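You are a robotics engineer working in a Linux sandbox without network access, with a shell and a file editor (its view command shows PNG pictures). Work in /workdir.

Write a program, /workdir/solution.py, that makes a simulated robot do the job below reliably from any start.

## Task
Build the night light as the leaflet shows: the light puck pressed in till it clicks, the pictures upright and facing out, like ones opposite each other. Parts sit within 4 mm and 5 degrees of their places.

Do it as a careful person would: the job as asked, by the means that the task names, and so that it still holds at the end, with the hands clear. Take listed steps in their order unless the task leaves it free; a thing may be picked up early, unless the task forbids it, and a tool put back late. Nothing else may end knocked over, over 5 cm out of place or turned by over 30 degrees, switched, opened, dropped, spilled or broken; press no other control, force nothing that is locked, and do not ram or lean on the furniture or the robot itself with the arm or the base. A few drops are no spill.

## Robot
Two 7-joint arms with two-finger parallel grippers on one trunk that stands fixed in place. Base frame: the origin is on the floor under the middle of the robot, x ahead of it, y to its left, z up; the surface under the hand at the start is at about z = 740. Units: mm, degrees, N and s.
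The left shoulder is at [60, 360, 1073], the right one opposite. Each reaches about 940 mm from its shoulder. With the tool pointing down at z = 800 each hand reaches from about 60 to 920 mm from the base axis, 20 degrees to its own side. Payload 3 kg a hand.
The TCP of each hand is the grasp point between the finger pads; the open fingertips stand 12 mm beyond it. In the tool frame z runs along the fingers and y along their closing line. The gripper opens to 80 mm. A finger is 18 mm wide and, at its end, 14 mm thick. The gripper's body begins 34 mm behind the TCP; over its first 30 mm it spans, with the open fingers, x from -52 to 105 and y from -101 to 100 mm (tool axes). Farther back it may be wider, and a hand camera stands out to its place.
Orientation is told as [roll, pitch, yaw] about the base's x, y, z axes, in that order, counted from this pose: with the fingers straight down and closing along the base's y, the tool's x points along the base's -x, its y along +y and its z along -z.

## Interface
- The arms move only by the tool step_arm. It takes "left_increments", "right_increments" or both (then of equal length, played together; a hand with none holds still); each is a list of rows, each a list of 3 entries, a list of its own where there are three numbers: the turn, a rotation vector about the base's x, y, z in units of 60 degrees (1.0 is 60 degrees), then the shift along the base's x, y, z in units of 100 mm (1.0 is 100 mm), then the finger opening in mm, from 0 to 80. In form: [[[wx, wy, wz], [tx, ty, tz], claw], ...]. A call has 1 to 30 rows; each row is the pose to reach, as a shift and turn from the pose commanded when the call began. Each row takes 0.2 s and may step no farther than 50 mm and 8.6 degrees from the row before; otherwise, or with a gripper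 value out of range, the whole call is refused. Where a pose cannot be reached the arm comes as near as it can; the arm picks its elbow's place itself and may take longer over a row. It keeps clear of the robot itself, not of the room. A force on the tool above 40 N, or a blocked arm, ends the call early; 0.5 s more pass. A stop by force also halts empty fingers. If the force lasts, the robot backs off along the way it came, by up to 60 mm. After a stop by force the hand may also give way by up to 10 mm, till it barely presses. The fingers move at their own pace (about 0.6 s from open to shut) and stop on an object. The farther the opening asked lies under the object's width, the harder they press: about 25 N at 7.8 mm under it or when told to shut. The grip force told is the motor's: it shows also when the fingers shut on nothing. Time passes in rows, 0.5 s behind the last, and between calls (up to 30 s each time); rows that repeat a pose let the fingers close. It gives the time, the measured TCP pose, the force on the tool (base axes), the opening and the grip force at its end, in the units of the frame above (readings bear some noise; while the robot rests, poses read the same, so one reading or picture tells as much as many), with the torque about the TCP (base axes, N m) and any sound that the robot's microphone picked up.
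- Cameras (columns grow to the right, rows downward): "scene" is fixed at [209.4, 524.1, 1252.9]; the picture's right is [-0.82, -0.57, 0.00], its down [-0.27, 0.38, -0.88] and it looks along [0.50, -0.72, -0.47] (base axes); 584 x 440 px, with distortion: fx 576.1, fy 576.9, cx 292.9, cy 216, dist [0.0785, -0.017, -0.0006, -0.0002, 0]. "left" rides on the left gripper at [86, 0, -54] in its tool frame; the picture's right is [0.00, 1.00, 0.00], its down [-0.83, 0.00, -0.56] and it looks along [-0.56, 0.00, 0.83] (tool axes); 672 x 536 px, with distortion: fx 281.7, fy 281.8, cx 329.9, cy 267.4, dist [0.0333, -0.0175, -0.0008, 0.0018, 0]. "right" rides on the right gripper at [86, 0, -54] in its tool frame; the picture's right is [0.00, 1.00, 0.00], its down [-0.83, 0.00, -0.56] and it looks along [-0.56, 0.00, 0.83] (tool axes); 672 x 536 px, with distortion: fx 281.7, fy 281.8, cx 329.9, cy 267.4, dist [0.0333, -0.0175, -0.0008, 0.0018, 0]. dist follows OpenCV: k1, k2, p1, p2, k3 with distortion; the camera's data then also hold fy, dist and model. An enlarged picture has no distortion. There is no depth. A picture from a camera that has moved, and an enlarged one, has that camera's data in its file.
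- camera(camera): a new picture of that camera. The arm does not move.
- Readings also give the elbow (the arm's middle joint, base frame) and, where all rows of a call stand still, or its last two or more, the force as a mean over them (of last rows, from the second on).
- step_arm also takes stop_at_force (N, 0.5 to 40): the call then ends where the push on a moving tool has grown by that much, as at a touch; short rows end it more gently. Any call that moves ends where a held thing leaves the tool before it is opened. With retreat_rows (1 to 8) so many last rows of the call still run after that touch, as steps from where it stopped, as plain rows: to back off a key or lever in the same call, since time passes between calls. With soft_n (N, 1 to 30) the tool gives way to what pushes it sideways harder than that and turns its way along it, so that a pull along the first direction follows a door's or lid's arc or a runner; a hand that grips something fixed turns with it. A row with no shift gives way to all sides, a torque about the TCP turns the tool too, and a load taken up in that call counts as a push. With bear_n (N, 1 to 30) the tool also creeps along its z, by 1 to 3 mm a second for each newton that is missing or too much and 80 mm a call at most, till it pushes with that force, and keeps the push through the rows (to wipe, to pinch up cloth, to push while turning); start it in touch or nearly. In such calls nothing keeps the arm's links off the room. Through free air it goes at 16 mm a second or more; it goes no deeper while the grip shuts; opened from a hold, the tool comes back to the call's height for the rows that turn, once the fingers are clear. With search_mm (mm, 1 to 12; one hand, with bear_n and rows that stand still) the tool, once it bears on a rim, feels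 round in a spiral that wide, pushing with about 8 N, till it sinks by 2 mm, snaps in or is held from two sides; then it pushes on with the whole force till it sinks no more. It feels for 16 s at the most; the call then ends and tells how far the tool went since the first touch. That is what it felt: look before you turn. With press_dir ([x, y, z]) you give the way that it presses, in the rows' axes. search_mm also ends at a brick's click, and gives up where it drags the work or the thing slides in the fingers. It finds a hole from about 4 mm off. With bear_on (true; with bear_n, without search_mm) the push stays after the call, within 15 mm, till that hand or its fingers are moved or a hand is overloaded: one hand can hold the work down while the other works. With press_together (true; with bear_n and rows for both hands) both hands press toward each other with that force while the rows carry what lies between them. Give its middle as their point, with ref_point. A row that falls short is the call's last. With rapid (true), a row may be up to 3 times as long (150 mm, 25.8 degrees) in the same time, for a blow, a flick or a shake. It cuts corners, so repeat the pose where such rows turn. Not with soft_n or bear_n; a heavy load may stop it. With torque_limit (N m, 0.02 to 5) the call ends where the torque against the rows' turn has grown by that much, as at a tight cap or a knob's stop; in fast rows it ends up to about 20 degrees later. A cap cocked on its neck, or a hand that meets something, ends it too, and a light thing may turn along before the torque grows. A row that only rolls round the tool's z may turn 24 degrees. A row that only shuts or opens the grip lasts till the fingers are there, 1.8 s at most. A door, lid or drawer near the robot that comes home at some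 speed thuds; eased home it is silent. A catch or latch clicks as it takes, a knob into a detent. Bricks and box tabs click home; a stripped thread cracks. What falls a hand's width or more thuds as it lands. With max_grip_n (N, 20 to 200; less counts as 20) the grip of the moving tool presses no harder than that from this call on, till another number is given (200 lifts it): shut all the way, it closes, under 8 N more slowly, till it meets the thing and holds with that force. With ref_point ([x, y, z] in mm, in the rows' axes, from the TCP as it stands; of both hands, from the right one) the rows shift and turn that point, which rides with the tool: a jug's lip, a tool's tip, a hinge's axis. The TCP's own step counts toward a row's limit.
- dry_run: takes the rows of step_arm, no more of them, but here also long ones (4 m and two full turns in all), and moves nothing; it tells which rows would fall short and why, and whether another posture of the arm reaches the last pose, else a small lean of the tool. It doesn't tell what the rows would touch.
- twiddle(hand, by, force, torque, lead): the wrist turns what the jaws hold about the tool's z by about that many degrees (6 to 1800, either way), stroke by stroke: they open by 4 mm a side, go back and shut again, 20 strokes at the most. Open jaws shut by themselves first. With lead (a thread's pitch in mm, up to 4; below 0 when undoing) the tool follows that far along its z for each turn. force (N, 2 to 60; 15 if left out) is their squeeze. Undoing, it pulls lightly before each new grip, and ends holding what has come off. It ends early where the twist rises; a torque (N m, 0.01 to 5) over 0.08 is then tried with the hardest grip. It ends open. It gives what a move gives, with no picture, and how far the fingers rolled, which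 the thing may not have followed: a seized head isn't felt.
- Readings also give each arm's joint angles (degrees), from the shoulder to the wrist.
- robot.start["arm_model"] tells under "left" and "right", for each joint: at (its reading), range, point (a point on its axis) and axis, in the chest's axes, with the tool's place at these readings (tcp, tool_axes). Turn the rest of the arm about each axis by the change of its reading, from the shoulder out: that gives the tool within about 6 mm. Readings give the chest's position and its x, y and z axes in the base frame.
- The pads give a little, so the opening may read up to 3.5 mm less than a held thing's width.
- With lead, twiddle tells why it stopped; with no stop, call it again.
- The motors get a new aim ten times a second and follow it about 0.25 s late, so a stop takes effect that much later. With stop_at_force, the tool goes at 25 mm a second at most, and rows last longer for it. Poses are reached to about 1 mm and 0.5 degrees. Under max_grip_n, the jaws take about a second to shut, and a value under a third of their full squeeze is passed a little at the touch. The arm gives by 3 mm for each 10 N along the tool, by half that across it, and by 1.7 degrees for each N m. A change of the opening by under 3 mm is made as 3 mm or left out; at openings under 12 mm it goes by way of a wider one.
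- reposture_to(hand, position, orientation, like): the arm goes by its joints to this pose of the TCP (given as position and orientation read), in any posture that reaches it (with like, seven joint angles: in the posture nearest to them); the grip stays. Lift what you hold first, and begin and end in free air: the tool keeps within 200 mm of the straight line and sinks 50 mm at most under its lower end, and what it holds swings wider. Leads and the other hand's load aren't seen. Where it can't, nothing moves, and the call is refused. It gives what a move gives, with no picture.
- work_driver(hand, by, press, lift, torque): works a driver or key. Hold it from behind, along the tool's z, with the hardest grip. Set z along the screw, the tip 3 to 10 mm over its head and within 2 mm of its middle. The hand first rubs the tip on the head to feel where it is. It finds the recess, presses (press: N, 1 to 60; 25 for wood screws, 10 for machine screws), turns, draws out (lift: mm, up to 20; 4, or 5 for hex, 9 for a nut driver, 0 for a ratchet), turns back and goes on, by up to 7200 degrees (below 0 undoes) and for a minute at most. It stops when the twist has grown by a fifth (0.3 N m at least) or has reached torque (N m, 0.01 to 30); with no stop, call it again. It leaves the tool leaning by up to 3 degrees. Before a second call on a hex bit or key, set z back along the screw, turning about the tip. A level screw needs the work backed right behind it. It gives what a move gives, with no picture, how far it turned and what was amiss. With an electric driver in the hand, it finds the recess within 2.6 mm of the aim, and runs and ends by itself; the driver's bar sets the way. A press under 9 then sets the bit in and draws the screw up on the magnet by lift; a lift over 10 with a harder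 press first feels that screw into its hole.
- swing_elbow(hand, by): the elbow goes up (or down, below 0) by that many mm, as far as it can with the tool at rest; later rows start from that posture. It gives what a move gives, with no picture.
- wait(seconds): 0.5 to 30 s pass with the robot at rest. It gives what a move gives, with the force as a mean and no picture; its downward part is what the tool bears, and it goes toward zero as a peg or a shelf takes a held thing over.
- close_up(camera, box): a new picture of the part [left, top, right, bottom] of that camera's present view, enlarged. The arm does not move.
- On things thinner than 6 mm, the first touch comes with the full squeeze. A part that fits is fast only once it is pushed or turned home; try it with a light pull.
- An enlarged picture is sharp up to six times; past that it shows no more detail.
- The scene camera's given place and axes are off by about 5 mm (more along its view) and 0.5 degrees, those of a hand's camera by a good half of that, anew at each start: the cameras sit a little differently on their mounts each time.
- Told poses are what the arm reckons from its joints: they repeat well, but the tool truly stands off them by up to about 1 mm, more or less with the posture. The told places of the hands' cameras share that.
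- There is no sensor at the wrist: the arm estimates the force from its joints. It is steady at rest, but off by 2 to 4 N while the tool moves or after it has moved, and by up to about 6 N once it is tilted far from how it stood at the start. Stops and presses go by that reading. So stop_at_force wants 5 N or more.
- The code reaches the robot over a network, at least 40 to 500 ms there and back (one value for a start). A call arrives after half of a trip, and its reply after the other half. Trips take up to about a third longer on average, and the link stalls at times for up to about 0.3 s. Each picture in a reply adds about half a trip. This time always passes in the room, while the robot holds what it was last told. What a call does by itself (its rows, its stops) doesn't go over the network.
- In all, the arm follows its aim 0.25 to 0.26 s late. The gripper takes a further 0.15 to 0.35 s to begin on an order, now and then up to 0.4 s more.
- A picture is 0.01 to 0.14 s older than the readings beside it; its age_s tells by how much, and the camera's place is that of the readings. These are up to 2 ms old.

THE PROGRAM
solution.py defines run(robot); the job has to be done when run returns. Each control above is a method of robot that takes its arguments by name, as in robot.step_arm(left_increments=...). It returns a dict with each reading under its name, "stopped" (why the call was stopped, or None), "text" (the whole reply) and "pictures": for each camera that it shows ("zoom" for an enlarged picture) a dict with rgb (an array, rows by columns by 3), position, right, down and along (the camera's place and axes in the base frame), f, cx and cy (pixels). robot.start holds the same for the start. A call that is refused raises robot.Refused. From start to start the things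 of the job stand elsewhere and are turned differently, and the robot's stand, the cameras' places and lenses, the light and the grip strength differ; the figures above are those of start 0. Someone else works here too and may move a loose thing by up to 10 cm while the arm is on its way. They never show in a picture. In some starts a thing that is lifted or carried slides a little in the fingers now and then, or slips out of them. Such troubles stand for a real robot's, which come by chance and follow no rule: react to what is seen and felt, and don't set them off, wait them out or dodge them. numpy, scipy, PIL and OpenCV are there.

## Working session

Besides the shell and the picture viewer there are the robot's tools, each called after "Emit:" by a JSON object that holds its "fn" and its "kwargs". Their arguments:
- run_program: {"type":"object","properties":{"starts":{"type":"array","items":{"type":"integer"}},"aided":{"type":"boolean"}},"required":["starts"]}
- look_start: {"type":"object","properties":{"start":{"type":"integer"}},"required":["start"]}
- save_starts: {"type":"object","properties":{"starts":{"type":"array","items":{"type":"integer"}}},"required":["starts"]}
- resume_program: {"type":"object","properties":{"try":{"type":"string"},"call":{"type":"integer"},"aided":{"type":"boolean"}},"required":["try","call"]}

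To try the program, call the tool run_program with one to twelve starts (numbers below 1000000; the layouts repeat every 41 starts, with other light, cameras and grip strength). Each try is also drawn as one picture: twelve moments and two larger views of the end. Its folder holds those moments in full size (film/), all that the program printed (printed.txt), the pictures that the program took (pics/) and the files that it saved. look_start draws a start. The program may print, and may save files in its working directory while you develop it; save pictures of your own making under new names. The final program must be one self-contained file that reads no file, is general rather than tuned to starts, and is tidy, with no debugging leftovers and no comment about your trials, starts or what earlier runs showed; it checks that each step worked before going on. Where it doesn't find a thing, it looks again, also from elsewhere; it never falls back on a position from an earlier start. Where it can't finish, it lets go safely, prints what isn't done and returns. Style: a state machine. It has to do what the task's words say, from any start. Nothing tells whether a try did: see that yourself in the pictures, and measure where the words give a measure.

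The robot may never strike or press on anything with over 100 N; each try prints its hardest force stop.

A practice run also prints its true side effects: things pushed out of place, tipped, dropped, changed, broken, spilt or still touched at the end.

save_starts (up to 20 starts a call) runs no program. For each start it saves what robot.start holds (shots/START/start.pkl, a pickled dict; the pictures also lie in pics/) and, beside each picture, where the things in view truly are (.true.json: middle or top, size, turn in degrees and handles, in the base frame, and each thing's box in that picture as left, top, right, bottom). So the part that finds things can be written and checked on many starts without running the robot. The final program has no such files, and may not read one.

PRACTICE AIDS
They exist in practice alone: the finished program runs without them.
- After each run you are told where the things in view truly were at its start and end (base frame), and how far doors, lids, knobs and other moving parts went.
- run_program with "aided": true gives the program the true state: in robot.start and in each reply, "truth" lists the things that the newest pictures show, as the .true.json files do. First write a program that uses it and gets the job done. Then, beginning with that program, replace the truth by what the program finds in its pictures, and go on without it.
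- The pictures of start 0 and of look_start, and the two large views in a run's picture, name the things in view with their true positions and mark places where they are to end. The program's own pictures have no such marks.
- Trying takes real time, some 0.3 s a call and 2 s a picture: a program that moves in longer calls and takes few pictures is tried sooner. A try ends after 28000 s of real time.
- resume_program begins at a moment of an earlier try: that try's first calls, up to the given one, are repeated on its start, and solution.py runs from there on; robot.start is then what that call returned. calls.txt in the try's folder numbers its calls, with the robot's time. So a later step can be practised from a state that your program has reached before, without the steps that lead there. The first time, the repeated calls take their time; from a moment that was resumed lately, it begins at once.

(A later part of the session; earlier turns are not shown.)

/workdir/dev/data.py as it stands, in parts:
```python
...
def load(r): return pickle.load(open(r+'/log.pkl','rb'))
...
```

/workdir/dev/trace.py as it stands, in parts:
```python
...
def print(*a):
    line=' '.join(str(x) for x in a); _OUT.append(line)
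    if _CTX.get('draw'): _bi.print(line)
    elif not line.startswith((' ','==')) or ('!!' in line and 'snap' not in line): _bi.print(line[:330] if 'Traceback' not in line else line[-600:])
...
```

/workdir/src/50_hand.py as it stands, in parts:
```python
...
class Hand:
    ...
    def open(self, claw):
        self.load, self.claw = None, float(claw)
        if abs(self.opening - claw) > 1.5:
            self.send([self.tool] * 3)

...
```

```bash
cd /workdir; cat src/40_finding.py src/50_hand.py dev/trace.py build.py; cat dev/rec.py dev/judge.py dev/fits.py
```

```text
# ---------------------------------------------------------------------------
# Finding things on a chart: the table seen from straight above
# ---------------------------------------------------------------------------

def table_white(picture):
    """The colour of the grey table, which fills most of a picture taken from above."""
    rgb = picture["rgb"][60:330:3, ::3].reshape(-1, 3) + 1.0
    tints = np.log(rgb[:, [0, 2]] / rgb[:, 1:2])
    usable = (rgb.mean(axis=1) > 50) & (rgb.max(axis=1) < 230)
    tint = np.array([0.0, -0.06])
    for width in (0.15, 0.08, 0.05, 0.04):
        gaps = np.where(usable, np.linalg.norm(tints - tint, axis=1), 9.0)
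        chosen = gaps <= max(width, np.percentile(gaps, 2))
        tint = np.median(tints[chosen], axis=0)
    return np.median(rgb[chosen, 1]) * np.exp([tint[0], 0.0, tint[1]])


class Chart:
    """How much the views show of one colour on a level plane: from -1 to 1, and 0 where it is unseen."""

    STEP = 2.5
    X, Y = np.meshgrid(np.arange(300, 1100, STEP), np.arange(-700, 600, STEP), indexing="ij")

    def __init__(self, views, height, colour):
        points = np.stack([self.X, self.Y, np.full(self.X.shape, TABLE_Z + height)], axis=-1)
        total, weights = np.zeros(self.X.shape), np.full(self.X.shape, 1e-6)
        for view in views:
            steepness = unit(view.frame[:3, 3] - points)[..., 2]
            weight = view.sees(points.reshape(-1, 3)).reshape(self.X.shape) * steepness ** 8
            rgb = cv2.GaussianBlur(view.sample(view.project(points)), (3, 3), 0.6)
            total += weight * (2 * likeness(colour, rgb) - 1)
            weights += weight
        self.values = (total / weights).astype(np.float32)

    def best(self, half, band, yaws=(0,), allowed=True):
        """Where an outline (a rectangle's half sides, or a radius) has the colour just inside and not just outside."""
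        size = int((np.linalg.norm(half) + band) / self.STEP) + 1
        x, y = np.mgrid[-size:size + 1, -size:size + 1] * self.STEP
        found = []
        for yaw in yaws:
            local = place(upright((0, 0, 0), -yaw), np.stack([x, y, 0 * x], axis=-1))[..., :2]
            out = (np.abs(local) - half).max(axis=-1) if np.ndim(half) else np.hypot(x, y) - half
            inside, outside = (out < 0) & (out > -band), (out > 0) & (out < band)
            kernel = 0.5 * (inside / inside.sum() - outside / outside.sum())
            scores = np.where(allowed, cv2.filter2D(self.values, -1, kernel, borderType=cv2.BORDER_CONSTANT), -1)
            cell = scores.argmax()
            found.append((float(scores.flat[cell]), self.X.flat[cell], self.Y.flat[cell], yaw))
        score, x, y, yaw = max(found)
        return upright((x, y, TABLE_Z), yaw), score

    @classmethod
    def within(cls, frame, half_x, half_y):
        local = place(inverse(frame), np.stack([cls.X, cls.Y, 0 * cls.X], axis=-1))
        return (np.abs(local[..., 0]) < half_x) & (np.abs(local[..., 1]) < half_y)
# ---------------------------------------------------------------------------
# One arm with its gripper and camera
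# ---------------------------------------------------------------------------

class Trouble(Exception):
    """A step did not go as it should."""


class Hand:
    ROW_TURN, ROWS_PER_CALL = 7.5, 20
    FLANGE, WRIST_OFFSET, ARM_LENGTH = 207.0, 88.0, 719.0

    def __init__(self, robot, side):
        self.robot, self.side = robot, side
        self.sign = 1 if side == "left" else -1
        self.shoulder = np.array([60.0, 360.0 * self.sign, 1073.0])
        self.roll_range = robot.start["arm_model"][side]["range"][6]
        self.sounds = ""
        self.read(robot.start)
        self.claw = 80.0
        self.load = None
        picture = robot.start["pictures"][side]
        told = pose(picture["position"])
        told[:3, :3] = Rotation.from_matrix(np.column_stack([picture[k] for k in ("right", "down", "along")])).as_matrix()
        self.mount = inverse(self.tool) @ told
        self.lens = View(picture, self.mount)
        self.white = None

    def read(self, reply):
        turn = Rotation.from_euler("xyz", reply[self.side + "_orientation"], degrees=True)
        self.tool = pose(reply[self.side + "_position"], turn.as_rotvec(degrees=True)) @ FINGERS_DOWN
        self.aim = self.tool
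        self.opening = reply[self.side + "_opening"]
        self.force = np.array(reply[self.side + "_force"])
        self.sounds += reply.get("heard") or ""

    def shapes(self, tool=None, opening=None):
        tool = self.tool if tool is None else tool
        return [(gripper_shape(round(self.opening if opening is None else opening)), tool), (CAMERA_AND_WRIST, tool)]

    def unwrapped_yaw(self, tool):
        middle = self.sign * np.mean(self.roll_range) + bearing(tool[:3, 3] - self.shoulder)
        return middle + wrap(tool_yaw(tool) - middle)

    def reaches(self, tool, spare=10.0):
        """Whether the arm is long enough for the pose, and its last joint turns far enough."""
        x, y, z = place(inverse(tool), self.shoulder)
        stretch = math.hypot(math.hypot(x, y) - self.WRIST_OFFSET, z + self.FLANGE)
        roll = self.sign * (self.unwrapped_yaw(tool) - bearing(tool[:3, 3] - self.shoulder))
        return stretch < self.ARM_LENGTH - spare and self.roll_range[0] + 8 < roll < self.roll_range[1] - 8

    def awkwardness(self, tool):
        return 20 * lean_of(tool @ FINGERS_DOWN) + abs(wrap(tool_yaw(tool) - (-20 if self.side == "left" else 60)))

    def path(self, goal, pace):
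        """Poses on the straight line to the goal, turning the way that the last joint allows."""
        first, last = self.unwrapped_yaw(self.aim), self.unwrapped_yaw(goal)
        start = self.aim.copy()
        start[:3, :3] = (pose(turn=(0, 0, last - first)) @ self.aim)[:3, :3]
        turning = math.hypot(last - first, angle(start, goal)) + 0.2 * min(abs(last - first), angle(start, goal))
        count = math.ceil(max(distance(start, goal) / pace, turning / self.ROW_TURN, 1))
        poses = []
        for share in np.arange(1, count + 1) / count:
            frame = between(start, goal, share)
            frame[:3, :3] = pose(turn=(0, 0, (first - last) * (1 - share)))[:3, :3] @ frame[:3, :3]
            poses.append(frame)
        return poses

    def send(self, poses, **options):
        rows = [[(turn_between(self.aim, frame) / 60).tolist(), ((frame - self.aim)[:3, 3] / 100).tolist(), self.claw]
                for frame in poses]
        reply = self.robot.step_arm(**{self.side + "_increments": rows}, **options)
        self.read(reply)
        if not reply["stopped"] and distance(self.tool, poses[-1]) > 2:
            self.aim = poses[-1]
        if self.load is not None and self.opening < self.load - max(1.5, 0.25 * self.load):
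            self.load = None
            raise Trouble(f"the {self.side} hand lost its part")
        return reply["stopped"]

    def try_move(self, goal, pace=40.0, **options):
        """Goes straight to the goal; returns False where something stopped the hand."""
        for _ in range(12):
            poses = self.path(goal, pace)
            if self.send(poses[:self.ROWS_PER_CALL], **options):
                return False
            if len(poses) <= self.ROWS_PER_CALL:
                return True
        return False

    def move(self, goal, pace=40.0):
        if not self.try_move(goal, pace):
            self.send([self.tool] * 4)
            raise Trouble(f"the {self.side} hand was stopped on its way")
        if distance(self.tool, goal) > 15 or angle(self.tool, goal) > 6:
            raise Trouble(f"the {self.side} hand fell short")

    def settle(self, goal, pace=40.0):
        """Moves, then takes out what the arm's readings say is left."""
        self.move(goal, pace)
        for _ in range(3):
            if distance(self.tool, goal) < 0.8 and angle(self.tool, goal) < 0.5:
                break
            self.send([goal, goal])

    def feel(self, goal, force, pace):
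        """Moves until the push has grown by this force; returns whether it got all the way."""
        return self.try_move(goal, pace, stop_at_force=force)

    def rise_to(self, height, pace=40.0):
        if self.tool[2, 3] < height - 2:
            self.move(shifted(self.tool, (0, 0, height - self.tool[2, 3])), pace)

    def open(self, claw):
        self.load, self.claw = None, float(claw)
        if abs(self.opening - claw) > 1.5:
            self.send([self.tool] * 3)

    def grip(self, force):
        self.claw = 0.0
        self.send([self.tool] * 5, max_grip_n=force)

    def calibrate(self):
        """Takes the white from the table and the camera's true place from the finger pads that it sees."""
        picture = self.robot.camera(camera=self.side)["pictures"][self.side]
        white = table_white(picture)
        view = View(picture, self.mount, white)
        pads, along_view = finger_pads(self.opening), self.mount.copy()
        frame = search([view], pads, np.eye(4), (7, 7, 12, 0, 0, 0), along_view, steps=21)
        frame, support = refine([view], pads, frame, (5, 5, 5, 0, 0, 1), along_view)
        if support > 0.6:
            self.mount = self.lens.frame = inverse(frame) @ self.mount
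            self.white = white

    def look(self, points=None, others=()):
        """A view from the hand's camera, enlarged to these points if any are given."""
        if points is None:
            picture = self.robot.camera(camera=self.side)["pictures"][self.side]
        else:
            size = np.array(self.lens.rgb.shape[1::-1], float)
            pixels = np.clip(self.lens.project(place(inverse(self.tool), points)), 0, size)
            low, high = pixels.min(axis=0), pixels.max(axis=0)
            half = size / 2 * np.clip(((high - low) / size).max(), 1 / 6, 1)
            middle = np.clip((low + high) / 2, half, size - half)
            window = [int(value) for value in (*(middle - half), *(middle + half))]
            picture = self.robot.close_up(camera=self.side, box=window)["pictures"]["zoom"]
        hands = [(gripper_shape(round(self.opening)), self.tool, 0.4)] + [(*solid, 3.0) for solid in others]
        return View(picture, self.tool @ self.mount, self.white, hands)
# ---- development only ----
import pickle as _pk, time as _tm, traceback as _tb
np.set_printoptions(precision=2, suppress=True, linewidth=220)
import builtins as _bi
_OUT=[];_SUM=[]
def print(*a):
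    line=' '.join(str(x) for x in a); _OUT.append(line)
    if _CTX.get('draw'): _bi.print(line)
    elif not line.startswith((' ','==')) or ('!!' in line and 'snap' not in line): _bi.print(line[:330] if 'Traceback' not in line else line[-600:])
_LOG=[]; _CTX={'n':0,'truth':None,'job':None,'ims':[]}
class _Rec:
    def __init__(s,robot): s._r=robot; s.start=robot.start; s.Refused=robot.Refused
    def __getattr__(s,name):
        def call(**kw):
            r=getattr(s._r,name)(**kw); _CTX['n']+=1
            slim={k:v for k,v in r.items() if k!='pictures'}
            slim['pictures']={k:{a:b for a,b in p.items() if a!='rgb'} for k,p in (r.get('pictures') or {}).items()}
            _LOG.append((name,kw,slim))
            if r.get('truth'): _CTX['truth']=r['truth']
            if name not in('camera','close_up'):
                side='left' if 'left_increments' in kw or kw.get('hand')=='left' else 'right'
                opts={k:v for k,v in kw.items() if 'incr' not in k}
                tag='!!' if (r.get('stopped') and 'as much as was asked' not in r['stopped']) or r.get('heard') else '  '
                print(f"  {tag}[{_CTX['n']}] {side[0]}",np.array(r.get(side+'_position',0)),np.array(r.get(side+'_orientation',0)),'F',np.array(r.get(side+'_force',0)),'o',r.get(side+'_opening'),r.get(side+'_grasp_force'),opts or '',(r.get('stopped') or '')[:150],r.get('heard') or '', 'q',np.round(r.get(side+'_joint angles',[0])).astype(int))
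            return r
        return call
_NAMES={id(v):k for k,v in list(globals().items()) if isinstance(v,Shape)}
_refine=refine
def refine(views,shape,frame,doubt,pivot=np.eye(4),screens=(),**kw):
    f,s=_refine(views,shape,frame,doubt,pivot,screens,**kw)
    f0=_CTX.pop('f0',frame)
    print(f"    fit[{_CTX['n']}] {_NAMES.get(id(shape),'pads')} at {f[:3,3]} yaw {yaw_of(f):.1f} lean {turn_between(upright((0,0,0),yaw_of(f)),f)[:2]} moved {(f-f0)[:3,3]} {turn_between(f0,f)} support {s:.2f}")
    if _CTX.get('draw'):
        for k,v in enumerate(views):
            im=np.clip(v.rgb*130,0,255).astype(np.uint8); e=Edges(v,shape,f,1,screens)
            if e.count:
                for p in np.rint(e.pixels).astype(int): im[p[1],p[0]:p[0]+2]=(255,0,0); im[p[1]+1,p[0]:p[0]+2]=(0,255,0)
            cv2.putText(im,f"{_CTX['n']} {_NAMES.get(id(shape))} {s:.2f}",(4,20),0,.7,(255,255,0),2)
            cv2.imwrite(f"{_CTX['draw']}/fit{_CTX['n']:03d}_{len(_CTX['ims'])%10}.jpg",im[...,::-1]); _CTX['ims'].append(0)
    return f,s
_search=search
def search(views,shape,frame,*a,**kw):
    _CTX.setdefault('f0',frame); return _search(views,shape,frame,*a,**kw)
def _wrap(name):
    m=getattr(Job,name)
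    def w(self,*a):
        _CTX['job']=self
        print(f"== {name} {self.part.name if self.part else ''} [{_CTX['n']}] cpu {_tm.process_time()-_CTX['t0']:.0f}")
        out=m(self,*a)
        if name=='insert' : print('   short',round(self.hand.tool[2,3]-(self.seat@inverse(self.hold))[2,3],1))
        return out
    setattr(Job,name,w)
for _s in State:
    if hasattr(Job,_s.name.lower()): _wrap(_s.name.lower())
_run=run
def run(robot):
    _CTX['t0']=_tm.process_time()
    try: _run(_Rec(robot))
    except Exception: print(_tb.format_exc())
    finally:
        st={k:v for k,v in robot.start.items() if k!='pictures'}; st['pictures']={k:{a:b for a,b in p.items() if a!='rgb'} for k,p in robot.start['pictures'].items()}
        if not _CTX.get('draw'):
            _pk.dump((st,_LOG),open('log.pkl','wb')); open('trace.txt','w').write('\n'.join(_OUT)+'\n')
import glob,sys
text='\n\n'.join(open(f).read().strip('\n')+'\n' for f in sorted(glob.glob('/workdir/src/*.py')))
if len(sys.argv)>1:
    for extra in sys.argv[1:]: text+='\n\n'+open(f'/workdir/dev/{extra}.py').read()
open('/workdir/solution.py','w').write(text)
"""Loads a try's recorded pictures as Views, with the calibration worked out again."""
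import sys,pickle,glob,cv2,numpy as np,types
def module():
    text='\n\n'.join(open(f).read() for f in sorted(glob.glob('/workdir/src/*.py')))
    m=types.ModuleType('sol');sys.modules['sol']=m;exec(compile(text,'sol','exec'),m.__dict__);return m
S=module();np.set_printoptions(precision=2,suppress=True,linewidth=200)
class Rec:
    def __init__(s,run):
        s.start,s.log=pickle.load(open(run+'/log.pkl','rb'));s.Refused=Exception;s.run=run
        files=sorted((f for f in glob.glob(run+'/pics/*.png') if '/000_' not in f),key=lambda f:int(f.split('/')[-1].split('_')[0]))
        s.files={}
        for i,(n,k,r) in enumerate(s.log):
            for p in r['pictures']: s.files[i+1]=files.pop(0)
        for k,p in s.start['pictures'].items(): p['rgb']=cv2.imread(f'{run}/pics/000_{k}.png')[...,::-1].copy()
        s.job=S.Job(s)
        for side,h in s.job.hands.items():
            s.n=next(i+1 for i,(n,k,r) in enumerate(s.log) if n=='camera' and k['camera']==side); s.sync(s.n); h.calibrate()
    def sync(s,n):
        for h in s.job.hands.values():
            r=next((r for _,_,r in s.log[:n][::-1] if h.side+'_position' in r),s.start); h.read(r)
    def camera(s,**kw):
        r=s.log[s.n-1][2]; return {'pictures':{k:dict(p,rgb=cv2.imread(s.files[s.n])[...,::-1].copy()) for k,p in r['pictures'].items()}}
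    def view(s,n):
        s.n=n;s.sync(n);h=s.job.hands[s.log[n-1][1]['camera']];pic=list(s.camera()['pictures'].values())[0]
        return S.View(pic,h.tool@h.mount,h.white,[(S.gripper_shape(round(h.opening)),h.tool,0.4)]+[(*x,3.0) for x in s.job.other(h).shapes()])
    def truth(s,n,name): return [x for x in s.log[n-1][2]['truth'] if name in x['name']]
    def fits(s,state,shape):
        import re;st=''
        for l in open(s.run+'/trace.txt'):
            if l.startswith('=='): st=l[3:]
            m=re.match(r'\s+fit\[(\d+)\] (\w+) at \[(.*?)\] yaw (\S+)',l)
            if m and st.startswith(state) and m.group(2)==shape: yield int(m.group(1)),S.upright(np.array(m.group(3).split(),float),float(m.group(4)))
def draw(view,items):
    im=np.clip(view.rgb*140,0,255).astype(np.uint8)
    for shape,frame,*scr in items:
        e=S.Edges(view,shape,frame,1,scr[0] if scr else ())
        if e.count:
            for p in np.rint(e.pixels).astype(int): im[p[1],p[0]:p[0]+2]=(255,0,0); im[p[1]+1,p[0]:p[0]+2]=(0,255,0)
    return im
def sheet(ims,name,cols=3,scale=1):
    ims=[cv2.resize(i,None,fx=scale,fy=scale,interpolation=cv2.INTER_AREA) for i in ims]
    h=max(i.shape[0] for i in ims);w=max(i.shape[1] for i in ims)
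    W=np.zeros((h*((len(ims)+cols-1)//cols),w*cols,3),np.uint8)
    for k,i in enumerate(ims): W[h*(k//cols):h*(k//cols)+i.shape[0],w*(k%cols):w*(k%cols)+i.shape[1]]=i
    cv2.imwrite('/workdir/pics/'+name,W[...,::-1])
"""judge.py RUN...: from the recorded truth: odd places of things, and whether the lamp was built."""
import sys,pickle,numpy as np,re,os
for d in sys.argv[1:]:
    if not os.path.exists(d+'/log.pkl'): print('##',d,'no log'); continue
    st,log=pickle.load(open(d+'/log.pkl','rb'))
    home=[x for x in st.get('truth') or []]; said=set(); out=[]; base=None; hands={}; last={}
    for i,(n,k,r) in enumerate(log):
        for s in('left','right'):
            if s+'_position' in r: hands[s]=np.array(r[s+'_position'])
        tr=r.get('truth') or []
        for x in tr:
            if x['name']=='lamp base': base=x
        for x in tr:
            c=np.array(x['centre'])
            if any(y['name']==x['name'] and np.linalg.norm(c-y['centre'])<3 for y in home): continue
            if i<6 and sum(y['name']==x['name'] for y in home)<{'lamp post':4,'whale panel':2,'jellyfish panel':2}.get(x['name'],1): home.append(x); continue
            if any(np.linalg.norm(t-c)<62 for t in hands.values()) and (x['tilt']<6): continue
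            if x is not base and base and np.linalg.norm(c[:2]-base['centre'][:2])<66 and x['tilt']<4: continue
            key=(x['name'],*np.round(c/12),x['tilt']//6)
            if key not in said:
                said.add(key); out.append(f"[{i+1}] {x['name']} {c.astype(int).tolist()} yaw {x['yaw']:.0f} tilt {x['tilt']}")
        if tr: last=tr
    heard=[f"{i+1}:{r['heard']}" for i,(n,k,r) in enumerate(log) if r.get('heard')]
    verdict='?'
    if last and base:
        a=np.radians(base['yaw']);R=np.array([[np.cos(a),np.sin(a)],[-np.sin(a),np.cos(a)]]);bad=[];pan=[]
        for x in last:
            p=R@(np.array(x['centre'][:2])-base['centre'][:2]);z=x['foot_top_z'][0];nm=x['name'];dy=(x['yaw']-base['yaw']+45)%90-45
            if 'tray' in nm or x is base: continue
            q,zz,y={'light puck':(p,754,0),'yellow diffuser':(p,772,0),'lamp roof':(p,838,dy),'lamp post':(abs(p)-44,747,dy)}.get(nm,(np.sort(abs(p))-(0,44),760,dy))
            if np.linalg.norm(q)>2.5 or abs(z-zz)>(0.5 if 'puck' in nm else 1.5) or abs(y)>3 or x['tilt']>2: bad.append((nm,q.round(1).tolist(),z,round(y),x['tilt']))
            if 'panel' in nm:
                pan.append((nm,p)); o=np.degrees(np.arctan2(x['centre'][1]-base['centre'][1],x['centre'][0]-base['centre'][0]))
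                if abs((x['yaw']-o-90+180)%360-180)>10: bad.append((nm,'faces in'))
        for nm in('whale panel','jellyfish panel'):
            if np.linalg.norm(sum(p for n,p in pan if n==nm))>6: bad.append((nm,'not opposite'))
        verdict=('OK' if not bad else f'BAD {bad}')+f' ({len(last)} seen)'
    states=re.findall(r'^== (\w+)',open(d+'/trace.txt').read(),re.M)
    extra={s:states.count(s) for s in sorted(set(states)) if states.count(s)>({'next_part':12,'make_room':2}.get(s,11 if s in('locate','grasp','carry','align','insert','check') else 1 if s in('survey','press','finish','inspect') else 0))}
    print('##',d[5:],verdict,heard[:6],'calls',len(log),'t',log[-1][2].get('clock'),extra or '')
    for o in out[:7]: print('     ',o)
"""fits.py RUN...: statistics of the fits per state and shape."""
import sys,re,numpy as np,collections
S=collections.defaultdict(list)
for d in sys.argv[1:]:
    st=None
    for l in open(d+'/trace.txt'):
        m=re.match(r'== (\w+) (\w*)',l)
        if m: st=m.group(1)+' '+m.group(2); k=0
        m=re.match(r'\s+fit\[(\d+)\] (\w+) .* moved \[(.*?)\] \[(.*?)\] support (\S+)',l)
        if m: S[st,m.group(2)].append((float(m.group(5)),np.linalg.norm(np.array(m.group(3).split(),float)),np.linalg.norm(np.array(m.group(4).split(),float)),d.split('start')[1]+':'+m.group(1)))
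for (st,sh),v in S.items():
    a=np.array([x[:3] for x in v])
    print(f"{st:17s}{sh:13s} n{len(v):4d} sup min {a[:,0].min():.2f} p10 {np.percentile(a[:,0],10):.2f} med {np.median(a[:,0]):.2f} ({v[a[:,0].argmin()][3]}) | mv med {np.median(a[:,1]):.1f} max {a[:,1].max():.1f} ({v[a[:,1].argmax()][3]}) | rot max {a[:,2].max():.1f} ({v[a[:,2].argmax()][3]})")
```

```bash
cd /workdir; python3 dev/judge.py runs/013* | cut -c1-260 | head -50; python3 dev/fits.py runs/013* | cut -c1-170; grep -n -v '^  ' runs/013_start19/trace.txt | tail -50 | cut -c1-120
```

```text
## 013_start19 BAD [('whale panel', 'faces in')] (13 seen) ['54:snap'] calls 444 t 603.8 {'align': 13, 'carry': 13, 'check': 12, 'grasp': 13, 'insert': 13, 'locate': 13, 'make_room': 4, 'next_part': 14, 'survey': 3, 'withdraw': 1}
      [18] lamp base [606, -112, 750] yaw -85 tilt 0
      [81] lamp base [607, -113, 750] yaw -85 tilt 0
      [111] lamp base [607, -114, 750] yaw -85 tilt 0
## 013_start43 OK (14 seen) ['51:snap'] calls 384 t 461.9 {'withdraw': 1}
      [17] lamp base [623, 25, 750] yaw -163 tilt 0
## 013_start44 OK (13 seen) ['53:snap'] calls 405 t 536.6 {'align': 12, 'carry': 12, 'grasp': 12, 'insert': 12, 'locate': 12, 'make_room': 3, 'next_part': 13, 'survey': 2, 'withdraw': 1}
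      [18] lamp base [680, 26, 750] yaw -77 tilt 0
survey puck      pads          n  12 sup min 0.74 p10 0.75 med 0.77 (47:2) | mv med 4.0 max 9.2 (44:2) | rot max 0.2 (47:2)
survey puck      PUCK          n   7 sup min 0.84 p10 0.90 med 0.95 (45:26) | mv med 1.0 max 1.3 (47:6) | rot max 0.0 (19:6)
survey puck      DIFFUSER      n   7 sup min 0.58 p10 0.68 med 0.79 (44:6) | mv med 2.1 max 4.8 (44:6) | rot max 0.0 (19:6)
survey puck      ROOF          n   7 sup min 0.71 p10 0.76 med 0.83 (43:6) | mv med 3.1 max 5.4 (19:6) | rot max 2.6 (43:6)
make_room puck   BASE          n  12 sup min 0.10 p10 0.90 med 0.97 (45:19) | mv med 2.2 max 7.7 (45:19) | rot max 1.5 (47:11)
locate puck      PUCK          n   7 sup min 0.70 p10 0.71 med 0.87 (47:25) | mv med 1.7 max 2.7 (43:23) | rot max 0.0 (19:24)
grasp puck       PUCK          n   6 sup min 0.89 p10 0.90 med 0.92 (46:14) | mv med 0.3 max 0.8 (43:28) | rot max 0.0 (19:29)
align puck       BASE          n  12 sup min 0.88 p10 0.92 med 0.95 (46:27) | mv med 0.4 max 4.2 (46:23) | rot max 0.2 (19:37)
align puck       PUCK          n  12 sup min 0.91 p10 0.92 med 0.94 (46:24) | mv med 0.4 max 1.2 (45:58) | rot max 2.5 (43:38)
locate diffuser  DIFFUSER      n   6 sup min 0.84 p10 0.88 med 0.93 (47:60) | mv med 2.3 max 4.0 (44:61) | rot max 0.0 (19:62)
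grasp diffuser   DIFFUSER      n   6 sup min 0.76 p10 0.86 med 0.99 (44:69) | mv med 0.2 max 0.9 (46:53) | rot max 0.0 (19:67)
align diffuser   BASE          n  12 sup min 0.89 p10 0.92 med 0.96 (44:81) | mv med 0.9 max 1.4 (46:62) | rot max 0.2 (44:78)
align diffuser   DIFFUSER      n  12 sup min 0.98 p10 0.98 med 1.00 (44:79) | mv med 0.2 max 1.2 (46:63) | rot max 1.2 (43:75)
check diffuser   BASE          n   6 sup min 0.89 p10 0.92 med 0.97 (44:91) | mv med 0.8 max 1.4 (43:89) | rot max 0.1 (19:88)
check diffuser   DIFFUSER      n   6 sup min 0.89 p10 0.90 med 0.93 (47:87) | mv med 0.8 max 1.3 (47:87) | rot max 1.5 (47:87)
locate post      POST          n  24 sup min 0.88 p10 0.89 med 0.91 (46:110) | mv med 2.1 max 6.3 (44:95) | rot max 2.9 (44:185)
grasp post       POST          n  24 sup min 0.80 p10 0.84 med 0.92 (45:187) | mv med 0.4 max 1.4 (44:130) | rot max 0.3 (44:160)
align post       BASE          n  50 sup min 0.85 p10 0.93 med 0.98 (43:138) | mv med 0.6 max 1.3 (19:105) | rot max 0.3 (43:169)
align post       POST          n  50 sup min 0.86 p10 0.88 med 0.90 (43:173) | mv med 0.2 max 1.3 (43:173) | rot max 1.5 (43:176)
check post       BASE          n  24 sup min 0.85 p10 0.88 med 0.98 (45:149) | mv med 0.6 max 1.1 (46:201) | rot max 0.4 (45:149)
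check post       POST          n  24 sup min 0.92 p10 0.92 med 0.94 (43:155) | mv med 0.6 max 1.5 (47:117) | rot max 0.5 (46:202)
locate panel     PANEL         n  29 sup min 0.94 p10 0.96 med 0.98 (43:223) | mv med 2.3 max 7.5 (19:288) | rot max 2.4 (46:236)
grasp panel      PANEL         n  27 sup min 0.98 p10 0.99 med 1.00 (44:292) | mv med 0.6 max 2.2 (44:263) | rot max 0.4 (19:323)
align panel      GATE          n 112 sup min 0.74 p10 0.86 med 0.92 (44:363) | mv med 1.0 max 4.3 (43:306) | rot max 0.9 (44:271)
align panel      PANEL         n  56 sup min 0.79 p10 0.90 med 0.95 (44:234) | mv med 0.6 max 4.3 (19:398) | rot max 0.9 (43:268)
check panel      BASE          n  27 sup min 0.90 p10 0.93 med 0.97 (45:372) | mv med 0.6 max 2.4 (43:251) | rot max 0.4 (44:248)
check panel      GATE          n  54 sup min 0.79 p10 0.85 med 0.90 (43:253) | mv med 0.8 max 4.2 (43:286) | rot max 1.5 (46:302)
check panel      PANEL         n  27 sup min 0.87 p10 0.90 med 0.95 (19:279) | mv med 3.0 max 3.9 (44:250) | rot max 1.2 (46:302)
survey panel     BASE          n  10 sup min 0.82 p10 0.86 med 0.89 (19:381) | mv med 3.6 max 6.4 (19:381) | rot max 1.2 (44:255)
survey panel     PANEL         n  10 sup min 0.44 p10 0.47 med 0.67 (46:218) | mv med 5.2 max 8.9 (19:285) | rot max 1.7 (46:218)
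survey panel     ROOF          n   5 sup min 0.80 p10 0.81 med 0.83 (19:381) | mv med 4.0 max 5.7 (19:381) | rot max 2.4 (44:255)
locate roof      ROOF          n   6 sup min 0.89 p10 0.90 med 0.95 (43:351) | mv med 1.7 max 3.7 (43:351) | rot max 1.3 (43:351)
grasp roof       ROOF          n   6 sup min 0.82 p10 0.85 med 0.93 (19:419) | mv med 0.4 max 0.7 (19:419) | rot max 0.3 (19:419)
align roof       CORNER_POSTS  n  13 sup min 0.92 p10 0.93 med 0.97 (47:359) | mv med 2.6 max 3.5 (46:387) | rot max 0.5 (44:390)
align roof       ROOF          n  18 sup min 0.26 p10 0.39 med 0.86 (43:363) | mv med 0.9 max 14.1 (43:363) | rot max 6.8 (43:363)
check roof       BASE          n   6 sup min 0.85 p10 0.90 med 0.99 (44:401) | mv med 0.7 max 1.4 (46:395) | rot max 0.1 (44:401)
check roof       CORNER_POSTS  n   6 sup min 0.97 p10 0.97 med 0.98 (45:402) | mv med 2.8 max 3.1 (43:382) | rot max 0.6 (44:403)
check roof       ROOF          n   6 sup min 0.82 p10 0.82 med 0.88 (44:403) | mv med 0.5 max 1.0 (19:442) | rot max 0.7 (46:397)
make_room panel  BASE          n   2 sup min 0.92 p10 0.92 med 0.94 (46:232) | mv med 3.7 max 3.7 (46:222) | rot max 2.5 (46:232)
314:== locate panel [249] cpu 19
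317:== grasp panel [251] cpu 19
327:== carry panel [260] cpu 20
330:== align panel [262] cpu 20
340:== insert panel [269] cpu 21
346:== check panel [273] cpu 21
354:CHECK: the panel does not sit in its seat
355:== survey panel [279] cpu 21
365:== make_room panel [285] cpu 27
366:== next_part panel [285] cpu 27
368:== locate panel [286] cpu 27
371:== grasp panel [288] cpu 27
380:== carry panel [296] cpu 27
383:== align panel [298] cpu 27
394:== insert panel [306] cpu 28
400:== check panel [310] cpu 28
408:== next_part panel [316] cpu 29
409:== locate panel [316] cpu 29
412:== grasp panel [318] cpu 29
423:== carry panel [328] cpu 29
426:== align panel [330] cpu 29
435:== insert panel [336] cpu 30
441:== check panel [340] cpu 30
449:== next_part panel [346] cpu 31
450:== locate panel [346] cpu 31
453:== grasp panel [348] cpu 31
463:== carry panel [357] cpu 31
466:== align panel [359] cpu 31
476:== insert panel [366] cpu 33
482:== check panel [370] cpu 33
490:CHECK: the panel does not sit in its seat
491:== survey panel [376] cpu 33
500:== make_room panel [381] cpu 41
501:== next_part panel [381] cpu 41
503:== locate panel [382] cpu 41
506:== grasp panel [384] cpu 41
516:== carry panel [393] cpu 41
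520:== align panel [396] cpu 41
529:== insert panel [402] cpu 42
535:== check panel [406] cpu 42
543:== next_part panel [412] cpu 43
544:== locate roof [412] cpu 43
548:== grasp roof [415] cpu 43
558:== carry roof [424] cpu 44
561:== align roof [426] cpu 44
569:== insert roof [433] cpu 45
574:== check roof [436] cpu 45
581:== next_part roof [442] cpu 46
582:== withdraw roof [442] cpu 46
585:The night light is built.Traceback (most recent call last):
  File "/workdir/dev/judge.py", line 19, in <module>
    key=(x['name'],*np.round(c/12),x['tilt']//6)
                                   ~^^^^^^^^
KeyError: 'tilt'
```

```bash
cd /workdir; sed -n '330,408p' runs/013_start19/trace.txt | cut -c1-190; grep -h -A8 '== check panel' runs/013*/trace.txt | grep 'PANEL' | cut -c1-170 | head -30
```

```text
== align panel [262] cpu 20
    fit[264] GATE at [ 610.84 -158.24  759.83] yaw 95.1 lean [-0.  0.] moved [ 0.01 -0.28  0.31] [-0.   -0.    0.18] support 0.91
    fit[264] GATE at [ 609.92 -159.23  759.42] yaw 94.8 lean [-0.  0.] moved [-0.92 -0.99 -0.41] [-0.    0.   -0.32] support 0.94
    fit[264] PANEL at [ 610.41 -159.11  866.46] yaw 95.5 lean [-0.51  0.26] moved [-0.08 -0.44  0.16] [-0.3   0.18  0.15] support 0.97
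    [265] r [ 611.  -157.7  925.1] [  -0.4    0.3 -174.9] F [-0.6 -0.1  0. ] o 2.9 42.1    q [ -30   28   53  118  -30   48 -145]
    fit[267] GATE at [ 610.77 -157.68  760.03] yaw 94.9 lean [-0.  0.] moved [-0.06  0.28  0.51] [-0. -0. -0.] support 0.88
    fit[267] GATE at [ 609.94 -159.18  759.46] yaw 94.8 lean [-0.  0.] moved [-0.84 -1.5  -0.58] [-0.    0.   -0.15] support 0.95
    fit[267] PANEL at [ 611.29 -157.53  849.94] yaw 95.3 lean [ 0.16 -0.07] moved [ 0.03  0.05 -0.32] [0.03 0.02 0.02] support 0.97
    [268] r [ 611.  -158.2  924.7] [   0.     0.4 -175.4] F [-0.8 -0.1  0.2] o 2.9 42.6    q [ -30   28   53  118  -30   48 -145]
    [269] r [ 610.6 -157.2  925.6] [  -0.5    0.2 -175.4] F [-0.5  1.1  0. ] o 2.9 41.9    q [ -30   28   53  118  -29   48 -145]
== insert panel [269] cpu 21
    [270] r [ 610.5 -158.   914.8] [  -0.5    0.2 -174.9] F [-0.9  0.3 -0.9] o 2.9 41.7 {'stop_at_force': 8}   q [ -30   29   52  118  -30   48 -145]
    [271] r [ 610.6 -156.9  838.7] [   0.     0.3 -175.4] F [-0.8 -0.8  1.7] o 2.9 41.9 {'stop_at_force': 10}   q [ -23   37   44  117  -39   41 -139]
    [272] r [ 610.6 -157.6  834.8] [   0.     0.3 -175.4] F [-2.1 -0.1  1.6] o 2.9 42.0 {'stop_at_force': 8} stopped in row 8 (right hand): the force on the tool changed by as much as was as
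    [273] r [ 609.8 -157.8  835. ] [   0.     0.3 -175.4] F [-1.9  0.3  1.7] o 11.1 0.0    q [ -23   37   44  117  -39   41 -139]
   short -0.2
== check panel [273] cpu 21
    [274] r [ 609.9 -158.1  860.1] [   0.     0.3 -175.5] F [-0.5  1.1 -0.5] o 11.1 0.1    q [ -25   34   46  118  -37   43 -140]
    [275] r [ 609.7 -157.8  860.1] [   0.     0.3 -175.4] F [-0.7  1.3 -0.9] o 79.9 0.1    q [ -25   34   46  118  -37   43 -140]
    [276] r [ 610.  -158.6  894.7] [  -0.3    0.  -175.4] F [-0.8 -0.2 -0.6] o 79.9 0.1    q [ -28   31   50  118  -32   46 -143]
    fit[277] BASE at [ 606.97 -114.44  739.57] yaw 4.8 lean [-0.  0.] moved [-0.07 -0.32  0.05] [-0.   -0.   -0.11] support 0.96
    fit[279] GATE at [ 610.58 -158.22  759.91] yaw 94.7 lean [-0.  0.] moved [-0.1   0.07  0.34] [-0.   -0.   -0.12] support 0.89
    fit[279] GATE at [ 609.76 -158.49  759.72] yaw 94.7 lean [-0.  0.] moved [-0.82 -0.27 -0.18] [-0.    0.   -0.05] support 0.93
    fit[279] PANEL at [ 614.17 -159.    760.01] yaw 94.6 lean [-0.72 -0.16] moved [ 3.59 -0.78  0.11] [-0.72 -0.16 -0.09] support 0.87
CHECK: the panel does not sit in its seat
== survey panel [279] cpu 21
    [280] r [ 610.5 -158.8  939.7] [  -0.3    0.  -175.4] F [-1.1 -0.3  0.4] o 79.9 0.1    q [ -31   26   54  117  -27   50 -146]
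    [281] r [ 647.9 -212.7 1040.8] [ 0.2 11.6 42.7] F [-0.9  1.1 -0.2] o 79.9 0.2    q [-11  20  31  97 -15  77 -19]
    [282] r [ 660.1 -229.8 1069.2] [-0.2 15.   0. ] F [ 0.  -0.3 -0.9] o 79.9 0.1    q [-11  23  27  88  -7  86  17]
    [283] l [ 659.4  131.  1070.5] [ 0.2 15.1  0. ] F [ 0.5 -1.3  0.3] o 79.9 0.1    q [17 27  3 79  4 88 19]
    fit[285] BASE at [ 605.41 -114.39  740.45] yaw 4.8 lean [-0.  0.] moved [-1.56  0.05  0.88] [-0.    0.   -0.02] support 0.96
    fit[285] BASE at [ 605.48 -114.37  740.52] yaw 4.8 lean [-0. -0.] moved [0.48 0.63 0.52] [-0.   -0.   -0.15] support 0.96
    fit[285] PANEL at [ 616.91 -157.27  760.41] yaw 94.6 lean [-0.  0.] moved [6.24 1.01 0.84] [ 0.    0.   -0.19] support 0.93
    fit[285] PANEL at [ 606.32 -323.43  744.01] yaw -5.5 lean [-0.  0.] moved [-2.7   8.53  0.01] [-0.    0.    0.45] support 0.65
    fit[285] ROOF at [ 621.36 -451.88  743.98] yaw -5.8 lean [ 0. -0.] moved [ 1.36 -4.38 -0.02] [ 0.   -0.    1.22] support 0.95
== make_room panel [285] cpu 27
== next_part panel [285] cpu 27
    [286] l [445.7  22.1 991.1] [  0.2 -33.3 -40.1] F [-0.5 -0.8  0.5] o 79.9 0.1    q [ 30  -6  11 153   1  -1   1]
== locate panel [286] cpu 27
    [287] r [ 617.1 -157.5  895.4] [ 0.  -0.1  2.5] F [-1.3 -0.3  0.2] o 79.9 0.1    q [ -5  23  26 118 -15  42  28]
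    fit[288] PANEL at [ 609.48 -158.35  760.45] yaw 94.7 lean [-0.  0.] moved [-7.43 -1.08  0.04] [0.   0.   0.05] support 0.97
== grasp panel [288] cpu 27
    [289] r [ 617.2 -157.5  895.4] [ 0.1 -0.1  2.5] F [-1.  -0.3  0.2] o 21.8 0.2    q [ -5  23  26 118 -15  42  27]
    [290] r [ 609.3 -158.   881.3] [ 0.1 -0.2  4.5] F [-1.1  0.6  1.6] o 21.8 0.1    q [ -5  24  26 119 -16  40  26]
    [291] r [ 609.3 -158.3  861.7] [-0.1  0.4  4.9] F [0.3 1.  0.3] o 21.8 0.1    q [ -4  26  24 119 -17  38  27]
    fit[292] PANEL at [ 611.45 -157.86  760.53] yaw 94.7 lean [-0.  0.] moved [1.97 0.49 0.08] [0.   0.   0.04] support 1.00
    [293] r [ 610.  -159.1  834.9] [ 0.  -0.1  4.4] F [0.6 1.  1.3] o 21.8 0.1 {'stop_at_force': 8}   q [ -4  30  24 119 -20  35  29]
    [294] r [ 609.4 -158.5  835.8] [ 0.1 -0.1  4.9] F [0.5 1.6 1.4] o 21.8 0.0    q [ -4  30  24 119 -20  35  29]
    [295] r [ 609.4 -158.5  835.8] [ 0.1 -0.1  4.9] F [0.4 1.5 1.4] o 2.9 41.9 {'max_grip_n': 40}   q [ -4  30  24 119 -20  35  29]
    [296] r [ 609.4 -158.8  859.7] [-0.1  0.3  4.5] F [ 0.4 -0.6 -0.5] o 2.9 42.3    q [ -5  27  25 119 -18  38  28]
== carry panel [296] cpu 27
    [297] r [ 609.4 -158.4  937.6] [-0.1  0.4  4.5] F [ 0.1 -0.3 -1.2] o 2.9 42.3    q [ -8  18  29 118 -12  47  24]
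    [298] r [ 611.5 -158.6  941.6] [ 0.1 -0.1  5. ] F [-2.5  0.  -0.4] o 2.9 42.0    q [ -8  18  29 118 -12  47  23]
== align panel [298] cpu 27
    fit[300] GATE at [ 610.8  -158.71  759.74] yaw 94.6 lean [-0.  0.] moved [ 0.12 -0.42  0.17] [ 0.    0.   -0.25] support 0.90
    fit[300] GATE at [ 611.22 -158.25  759.46] yaw 94.5 lean [-0.  0.] moved [ 0.42  0.46 -0.28] [ 0.   -0.   -0.04] support 0.90
    fit[300] PANEL at [ 611.22 -158.21  865.66] yaw 95.2 lean [ 0.3  -0.09] moved [-0.39  0.24 -0.94] [0.2  0.   0.17] support 0.97
    [301] r [ 610.2 -158.3  926.1] [-0.4 -0.4  4.5] F [-1.7 -0.1  0.2] o 2.9 41.9    q [ -7  19  28 119 -13  45  25]
    [302] r [ 611.5 -158.8  925.2] [-0.1  0.3  4.5] F [-0.7 -0.6 -0.1] o 2.9 42.4    q [ -7  20  28 118 -13  46  24]
    fit[304] GATE at [ 610.31 -158.14  759.73] yaw 94.5 lean [-0.  0.] moved [-0.36  0.14  0.16] [-0.    0.   -0.34] support 0.87
    fit[304] GATE at [ 611.16 -158.23  759.49] yaw 94.5 lean [-0.  0.] moved [ 0.85 -0.09 -0.24] [ 0.   -0.    0.03] support 0.94
    fit[304] PANEL at [ 610.66 -158.73  849.41] yaw 94.6 lean [0.05 0.36] moved [-0.06 -0.01  0.15] [-0.02  0.07 -0.04] support 0.95
    [305] r [ 611.4 -157.9  925.3] [ 0.1 -0.2  4. ] F [-1.8 -0.8 -1. ] o 2.9 41.7    q [ -7  19  28 118 -13  45  25]
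    [306] r [ 610.3 -158.6  926. ] [-0.6  0.1  4.5] F [-1.7 -0.7 -0.5] o 2.9 41.9    q [ -7  19  28 118 -13  46  25]
== insert panel [306] cpu 28
    [307] r [ 610.3 -157.8  914.9] [ 0.1 -0.2  4.5] F [-1.1  0.7  0.8] o 2.9 42.5 {'stop_at_force': 8}   q [ -7  20  28 119 -14  44  25]
    [308] r [ 610.6 -157.4  838.4] [-0.5  0.1  4.5] F [-1.5  0.5  0.3] o 2.9 42.2 {'stop_at_force': 10}   q [ -3  29  23 118 -20  36  29]
    [309] r [ 611.4 -158.   835.9] [-0.1 -0.1  4.1] F [-0.6  1.2  0.7] o 2.9 41.6 {'stop_at_force': 8} stopped in row 7 (right hand): the force on the tool changed by as much as was asked; t
    [310] r [ 611.4 -158.   835.9] [-0.1 -0.1  4.1] F [-0.5  1.3  0.4] o 11.1 0.1    q [ -3  29  23 119 -19  35  29]
   short 0.4
== check panel [310] cpu 28
    [311] r [ 610.2 -158.2  860.9] [-0.1 -0.1  4.1] F [-0.5  0.  -0.9] o 11.1 0.0    q [ -4  26  24 119 -17  38  28]
    [312] r [ 610.3 -158.   860.8] [-0.1 -0.1  4.1] F [-0.4 -0.1 -0.8] o 79.9 0.0    q [ -4  26  24 119 -17  38  28]
    [313] r [ 610.3 -158.7  895.9] [-0.1 -0.1  4.1] F [-0.5  0.   1. ] o 79.9 0.0    q [ -5  22  26 119 -14  41  26]
    fit[314] BASE at [ 606.28 -114.34  739.59] yaw 4.9 lean [-0.  0.] moved [-0.69  0.1   0.02] [-0.    0.    0.06] support 0.98
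    fit[316] GATE at [ 610.36 -158.27  759.92] yaw 94.8 lean [-0.  0.] moved [ 0.34 -0.09  0.33] [ 0.    0.   -0.08] support 0.88
    fit[316] GATE at [ 611.14 -158.13  759.68] yaw 94.6 lean [-0.  0.] moved [ 0.78  0.14 -0.24] [ 0.   -0.   -0.19] support 0.94
    fit[316] PANEL at [ 613.27 -158.85  759.98] yaw 94.2 lean [-0.55 -0.09] moved [ 2.91 -0.58  0.06] [-0.55 -0.09 -0.65] support 0.99
== next_part panel [316] cpu 29
    fit[249] PANEL at [ 651.24 -107.95  759.55] yaw -174.8 lean [-0.02 -0.58] moved [0.38 3.05 0.02] [-0.02 -0.58  0.15] support 0.96
    fit[279] PANEL at [ 614.17 -159.    760.01] yaw 94.6 lean [-0.72 -0.16] moved [ 3.59 -0.78  0.11] [-0.72 -0.16 -0.09] support 0.87
    fit[316] PANEL at [ 613.27 -158.85  759.98] yaw 94.2 lean [-0.55 -0.09] moved [ 2.91 -0.58  0.06] [-0.55 -0.09 -0.65] support 0.99
    fit[346] PANEL at [ 564.46 -121.43  759.51] yaw 5.3 lean [ 0.01 -0.64] moved [ 1.33 -2.9   0.05] [ 0.01 -0.64  0.3 ] support 1.00
    fit[376] PANEL at [599.86 -71.58 759.56] yaw -85.3 lean [-0.57 -0.07] moved [-3.38 -1.07  0.08] [-0.57 -0.08 -0.38] support 0.94
    fit[412] PANEL at [601.02 -71.4  759.64] yaw -85.1 lean [-0.44 -0.4 ] moved [-2.26 -0.4  -0.03] [-0.44 -0.4   0.2 ] support 0.92
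    fit[253] PANEL at [668.21  37.69 759.52] yaw -162.5 lean [-0.21 -0.92] moved [0.47 1.79 0.14] [-0.22 -0.92  0.46] support 0.93
    fit[286] PANEL at [641.86 -19.12 759.  ] yaw 106.4 lean [-0.6  -0.84] moved [3.09 0.13 0.39] [-0.6  -0.84 -0.15] support 0.98
    fit[318] PANEL at [584.82   7.33 758.98] yaw 16.7 lean [-0.25 -0.1 ] moved [ 0.73 -2.94 -0.01] [-0.25 -0.1  -0.09] support 0.98
    fit[348] PANEL at [612.59  63.16 759.29] yaw -73.3 lean [-0.64 -0.76] moved [-0.76 -1.51  0.06] [-0.64 -0.76 -0.01] support 0.89
    fit[250] PANEL at [725.41  37.46 759.73] yaw -168.0 lean [ 0.07 -0.71] moved [0.52 3.86 0.07] [ 0.07 -0.71 -0.38] support 0.93
    fit[285] PANEL at [724.89  36.02 759.11] yaw -168.0 lean [-0.1  -0.29] moved [-0.39  2.46 -0.  ] [-0.1  -0.29 -0.25] support 0.90
    fit[314] PANEL at [694.69 -18.58 759.31] yaw 101.9 lean [-0.46 -0.23] moved [2.97 0.46 0.2 ] [-0.46 -0.23 -0.28] support 0.93
    fit[343] PANEL at [640.32  12.66 760.02] yaw 12.0 lean [-0.08 -0.72] moved [ 1.07 -2.21 -0.04] [-0.08 -0.72 -0.18] support 0.93
    fit[374] PANEL at [670.47  65.89 758.79] yaw -77.7 lean [-0.52 -0.2 ] moved [-2.81 -1.18  0.04] [-0.52 -0.2   0.07] support 0.95
    fit[273] PANEL at [696.56 -28.65 758.85] yaw 136.5 lean [-0.09 -0.57] moved [ 2.71  1.57 -0.23] [-0.09 -0.57 -0.03] support 0.98
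    fit[313] PANEL at [633.62 -34.52 759.77] yaw 46.3 lean [-0.16  0.14] moved [ 1.68 -2.45  0.04] [-0.16  0.14 -0.18] support 0.98
    fit[342] PANEL at [628.8   28.43 759.59] yaw -43.6 lean [-0.18 -0.27] moved [-1.34 -2.61 -0.1 ] [-0.17 -0.27 -0.46] support 0.96
    fit[374] PANEL at [690.61  34.55 760.48] yaw -133.1 lean [-0.55 -0.26] moved [-1.82  1.92  0.14] [-0.55 -0.26  0.51] support 0.89
    fit[271] PANEL at [732.59   9.07 760.56] yaw -169.8 lean [-0.15 -0.93] moved [0.94 3.28 0.22] [-0.15 -0.93  0.24] support 0.92
    fit[302] PANEL at [698.78 -44.75 760.55] yaw 99.7 lean [-0.46 -1.1 ] moved [3.03 0.1  0.64] [-0.46 -1.1   0.07] support 0.98
    fit[338] PANEL at [645.61 -11.63 759.79] yaw 10.1 lean [-0.13 -0.57] moved [ 0.91 -2.02  0.23] [-0.13 -0.57  0.16] support 0.99
    fit[368] PANEL at [678.28  41.2  759.56] yaw -80.4 lean [-0.55 -0.65] moved [-1.83 -0.67  0.06] [-0.55 -0.65 -0.09] support 0.95
    fit[242] PANEL at [702.31  90.56 760.24] yaw -163.2 lean [-0.02 -0.67] moved [0.49 3.26 0.05] [-0.02 -0.67  0.19] support 0.90
    fit[276] PANEL at [675.24  32.3  759.53] yaw 105.9 lean [-0.17 -0.21] moved [2.96 0.57 0.12] [-0.17 -0.21 -0.51] support 0.98
    fit[308] PANEL at [619.1   59.22 759.77] yaw 16.4 lean [ 0.07 -0.49] moved [ 1.51 -2.68  0.24] [ 0.07 -0.49 -0.08] support 0.98
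    fit[344] PANEL at [644.13 114.59 759.29] yaw -73.5 lean [-0.35 -0.33] moved [-2.77 -2.03  0.27] [-0.35 -0.33  0.01] support 0.96
```

```bash
cd /workdir; python3 - <<'E'
import pickle
st,log=pickle.load(open('runs/013_start19/log.pkl','rb'))
for n in (262,279,288,316,376,384,412):
    tr=log[n-1][2].get('truth') or []
    print(n,[(x['name'][:5],x['centre'],x.get('yaw'),x.get('foot_top_z')) for x in tr if 'panel' in x['name']])
st,log=pickle.load(open('runs/013_start45/log.pkl','rb'))
for n,k,r in log:
    for x in r.get('truth') or []:
        if 'tilt' not in x: print(x); break
    else: continue
    break
E
```

```text
262 [('whale', [703.0, -342.0, 785.0], -96.0, [744.0, 827.0]), ('jelly', [658.0, -337.0, 785.0], -96.0, [744.0, 827.0]), ('jelly', [650.0, -110.0, 801.0], 95.0, [760.0, 843.0]), ('whale', [610.0, -158.0, 908.0], 5.0, [866.0, 950.0])]
279 [('whale', [703.0, -342.0, 785.0], -96.0, [744.0, 827.0]), ('jelly', [658.0, -337.0, 785.0], -96.0, [744.0, 827.0]), ('jelly', [650.0, -110.0, 801.0], 95.0, [760.0, 843.0]), ('whale', [609.0, -158.0, 801.0], 5.0, [760.0, 843.0])]
288 [('whale', [703.0, -342.0, 785.0], -96.0, [744.0, 827.0]), ('jelly', [658.0, -337.0, 785.0], -96.0, [744.0, 827.0]), ('jelly', [650.0, -110.0, 801.0], 95.0, [760.0, 843.0]), ('whale', [609.0, -158.0, 801.0], 5.0, [760.0, 843.0])]
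316 [('whale', [703.0, -342.0, 785.0], -96.0, [744.0, 827.0]), ('jelly', [658.0, -337.0, 785.0], -96.0, [744.0, 827.0]), ('jelly', [650.0, -110.0, 801.0], 95.0, [760.0, 843.0]), ('whale', [611.0, -158.0, 801.0], 4.0, [760.0, 843.0])]
376 [('whale', [603.0, -70.0, 801.0], -175.0, [760.0, 843.0]), ('jelly', [563.0, -118.0, 801.0], -85.0, [760.0, 843.0]), ('jelly', [651.0, -110.0, 801.0], 95.0, [760.0, 843.0]), ('whale', [611.0, -158.0, 801.0], 4.0, [760.0, 843.0])]
384 [('whale', [603.0, -70.0, 801.0], -175.0, [760.0, 843.0]), ('jelly', [563.0, -118.0, 801.0], -85.0, [760.0, 843.0]), ('jelly', [651.0, -110.0, 801.0], 95.0, [760.0, 843.0]), ('whale', [611.0, -158.0, 801.0], 4.0, [760.0, 843.0])]
412 [('whale', [602.0, -69.0, 801.0], 5.0, [760.0, 843.0]), ('jelly', [563.0, -118.0, 801.0], -85.0, [760.0, 843.0]), ('jelly', [651.0, -110.0, 801.0], 95.0, [760.0, 843.0]), ('whale', [611.0, -158.0, 801.0], 4.0, [760.0, 843.0])]
{'name': 'brown mailer tuck flap', 'centre': [901.0, -310.0, 416.0], 'handles': [[883.0, -310.0, 416.0]], 'moves': 'turns', 'axis': [0.0, 1.0, 0.0], 'pivot': [927.0, -310.0, 416.0], 'now': 0.0, 'shut_open': [90.0, 0.0]}
```

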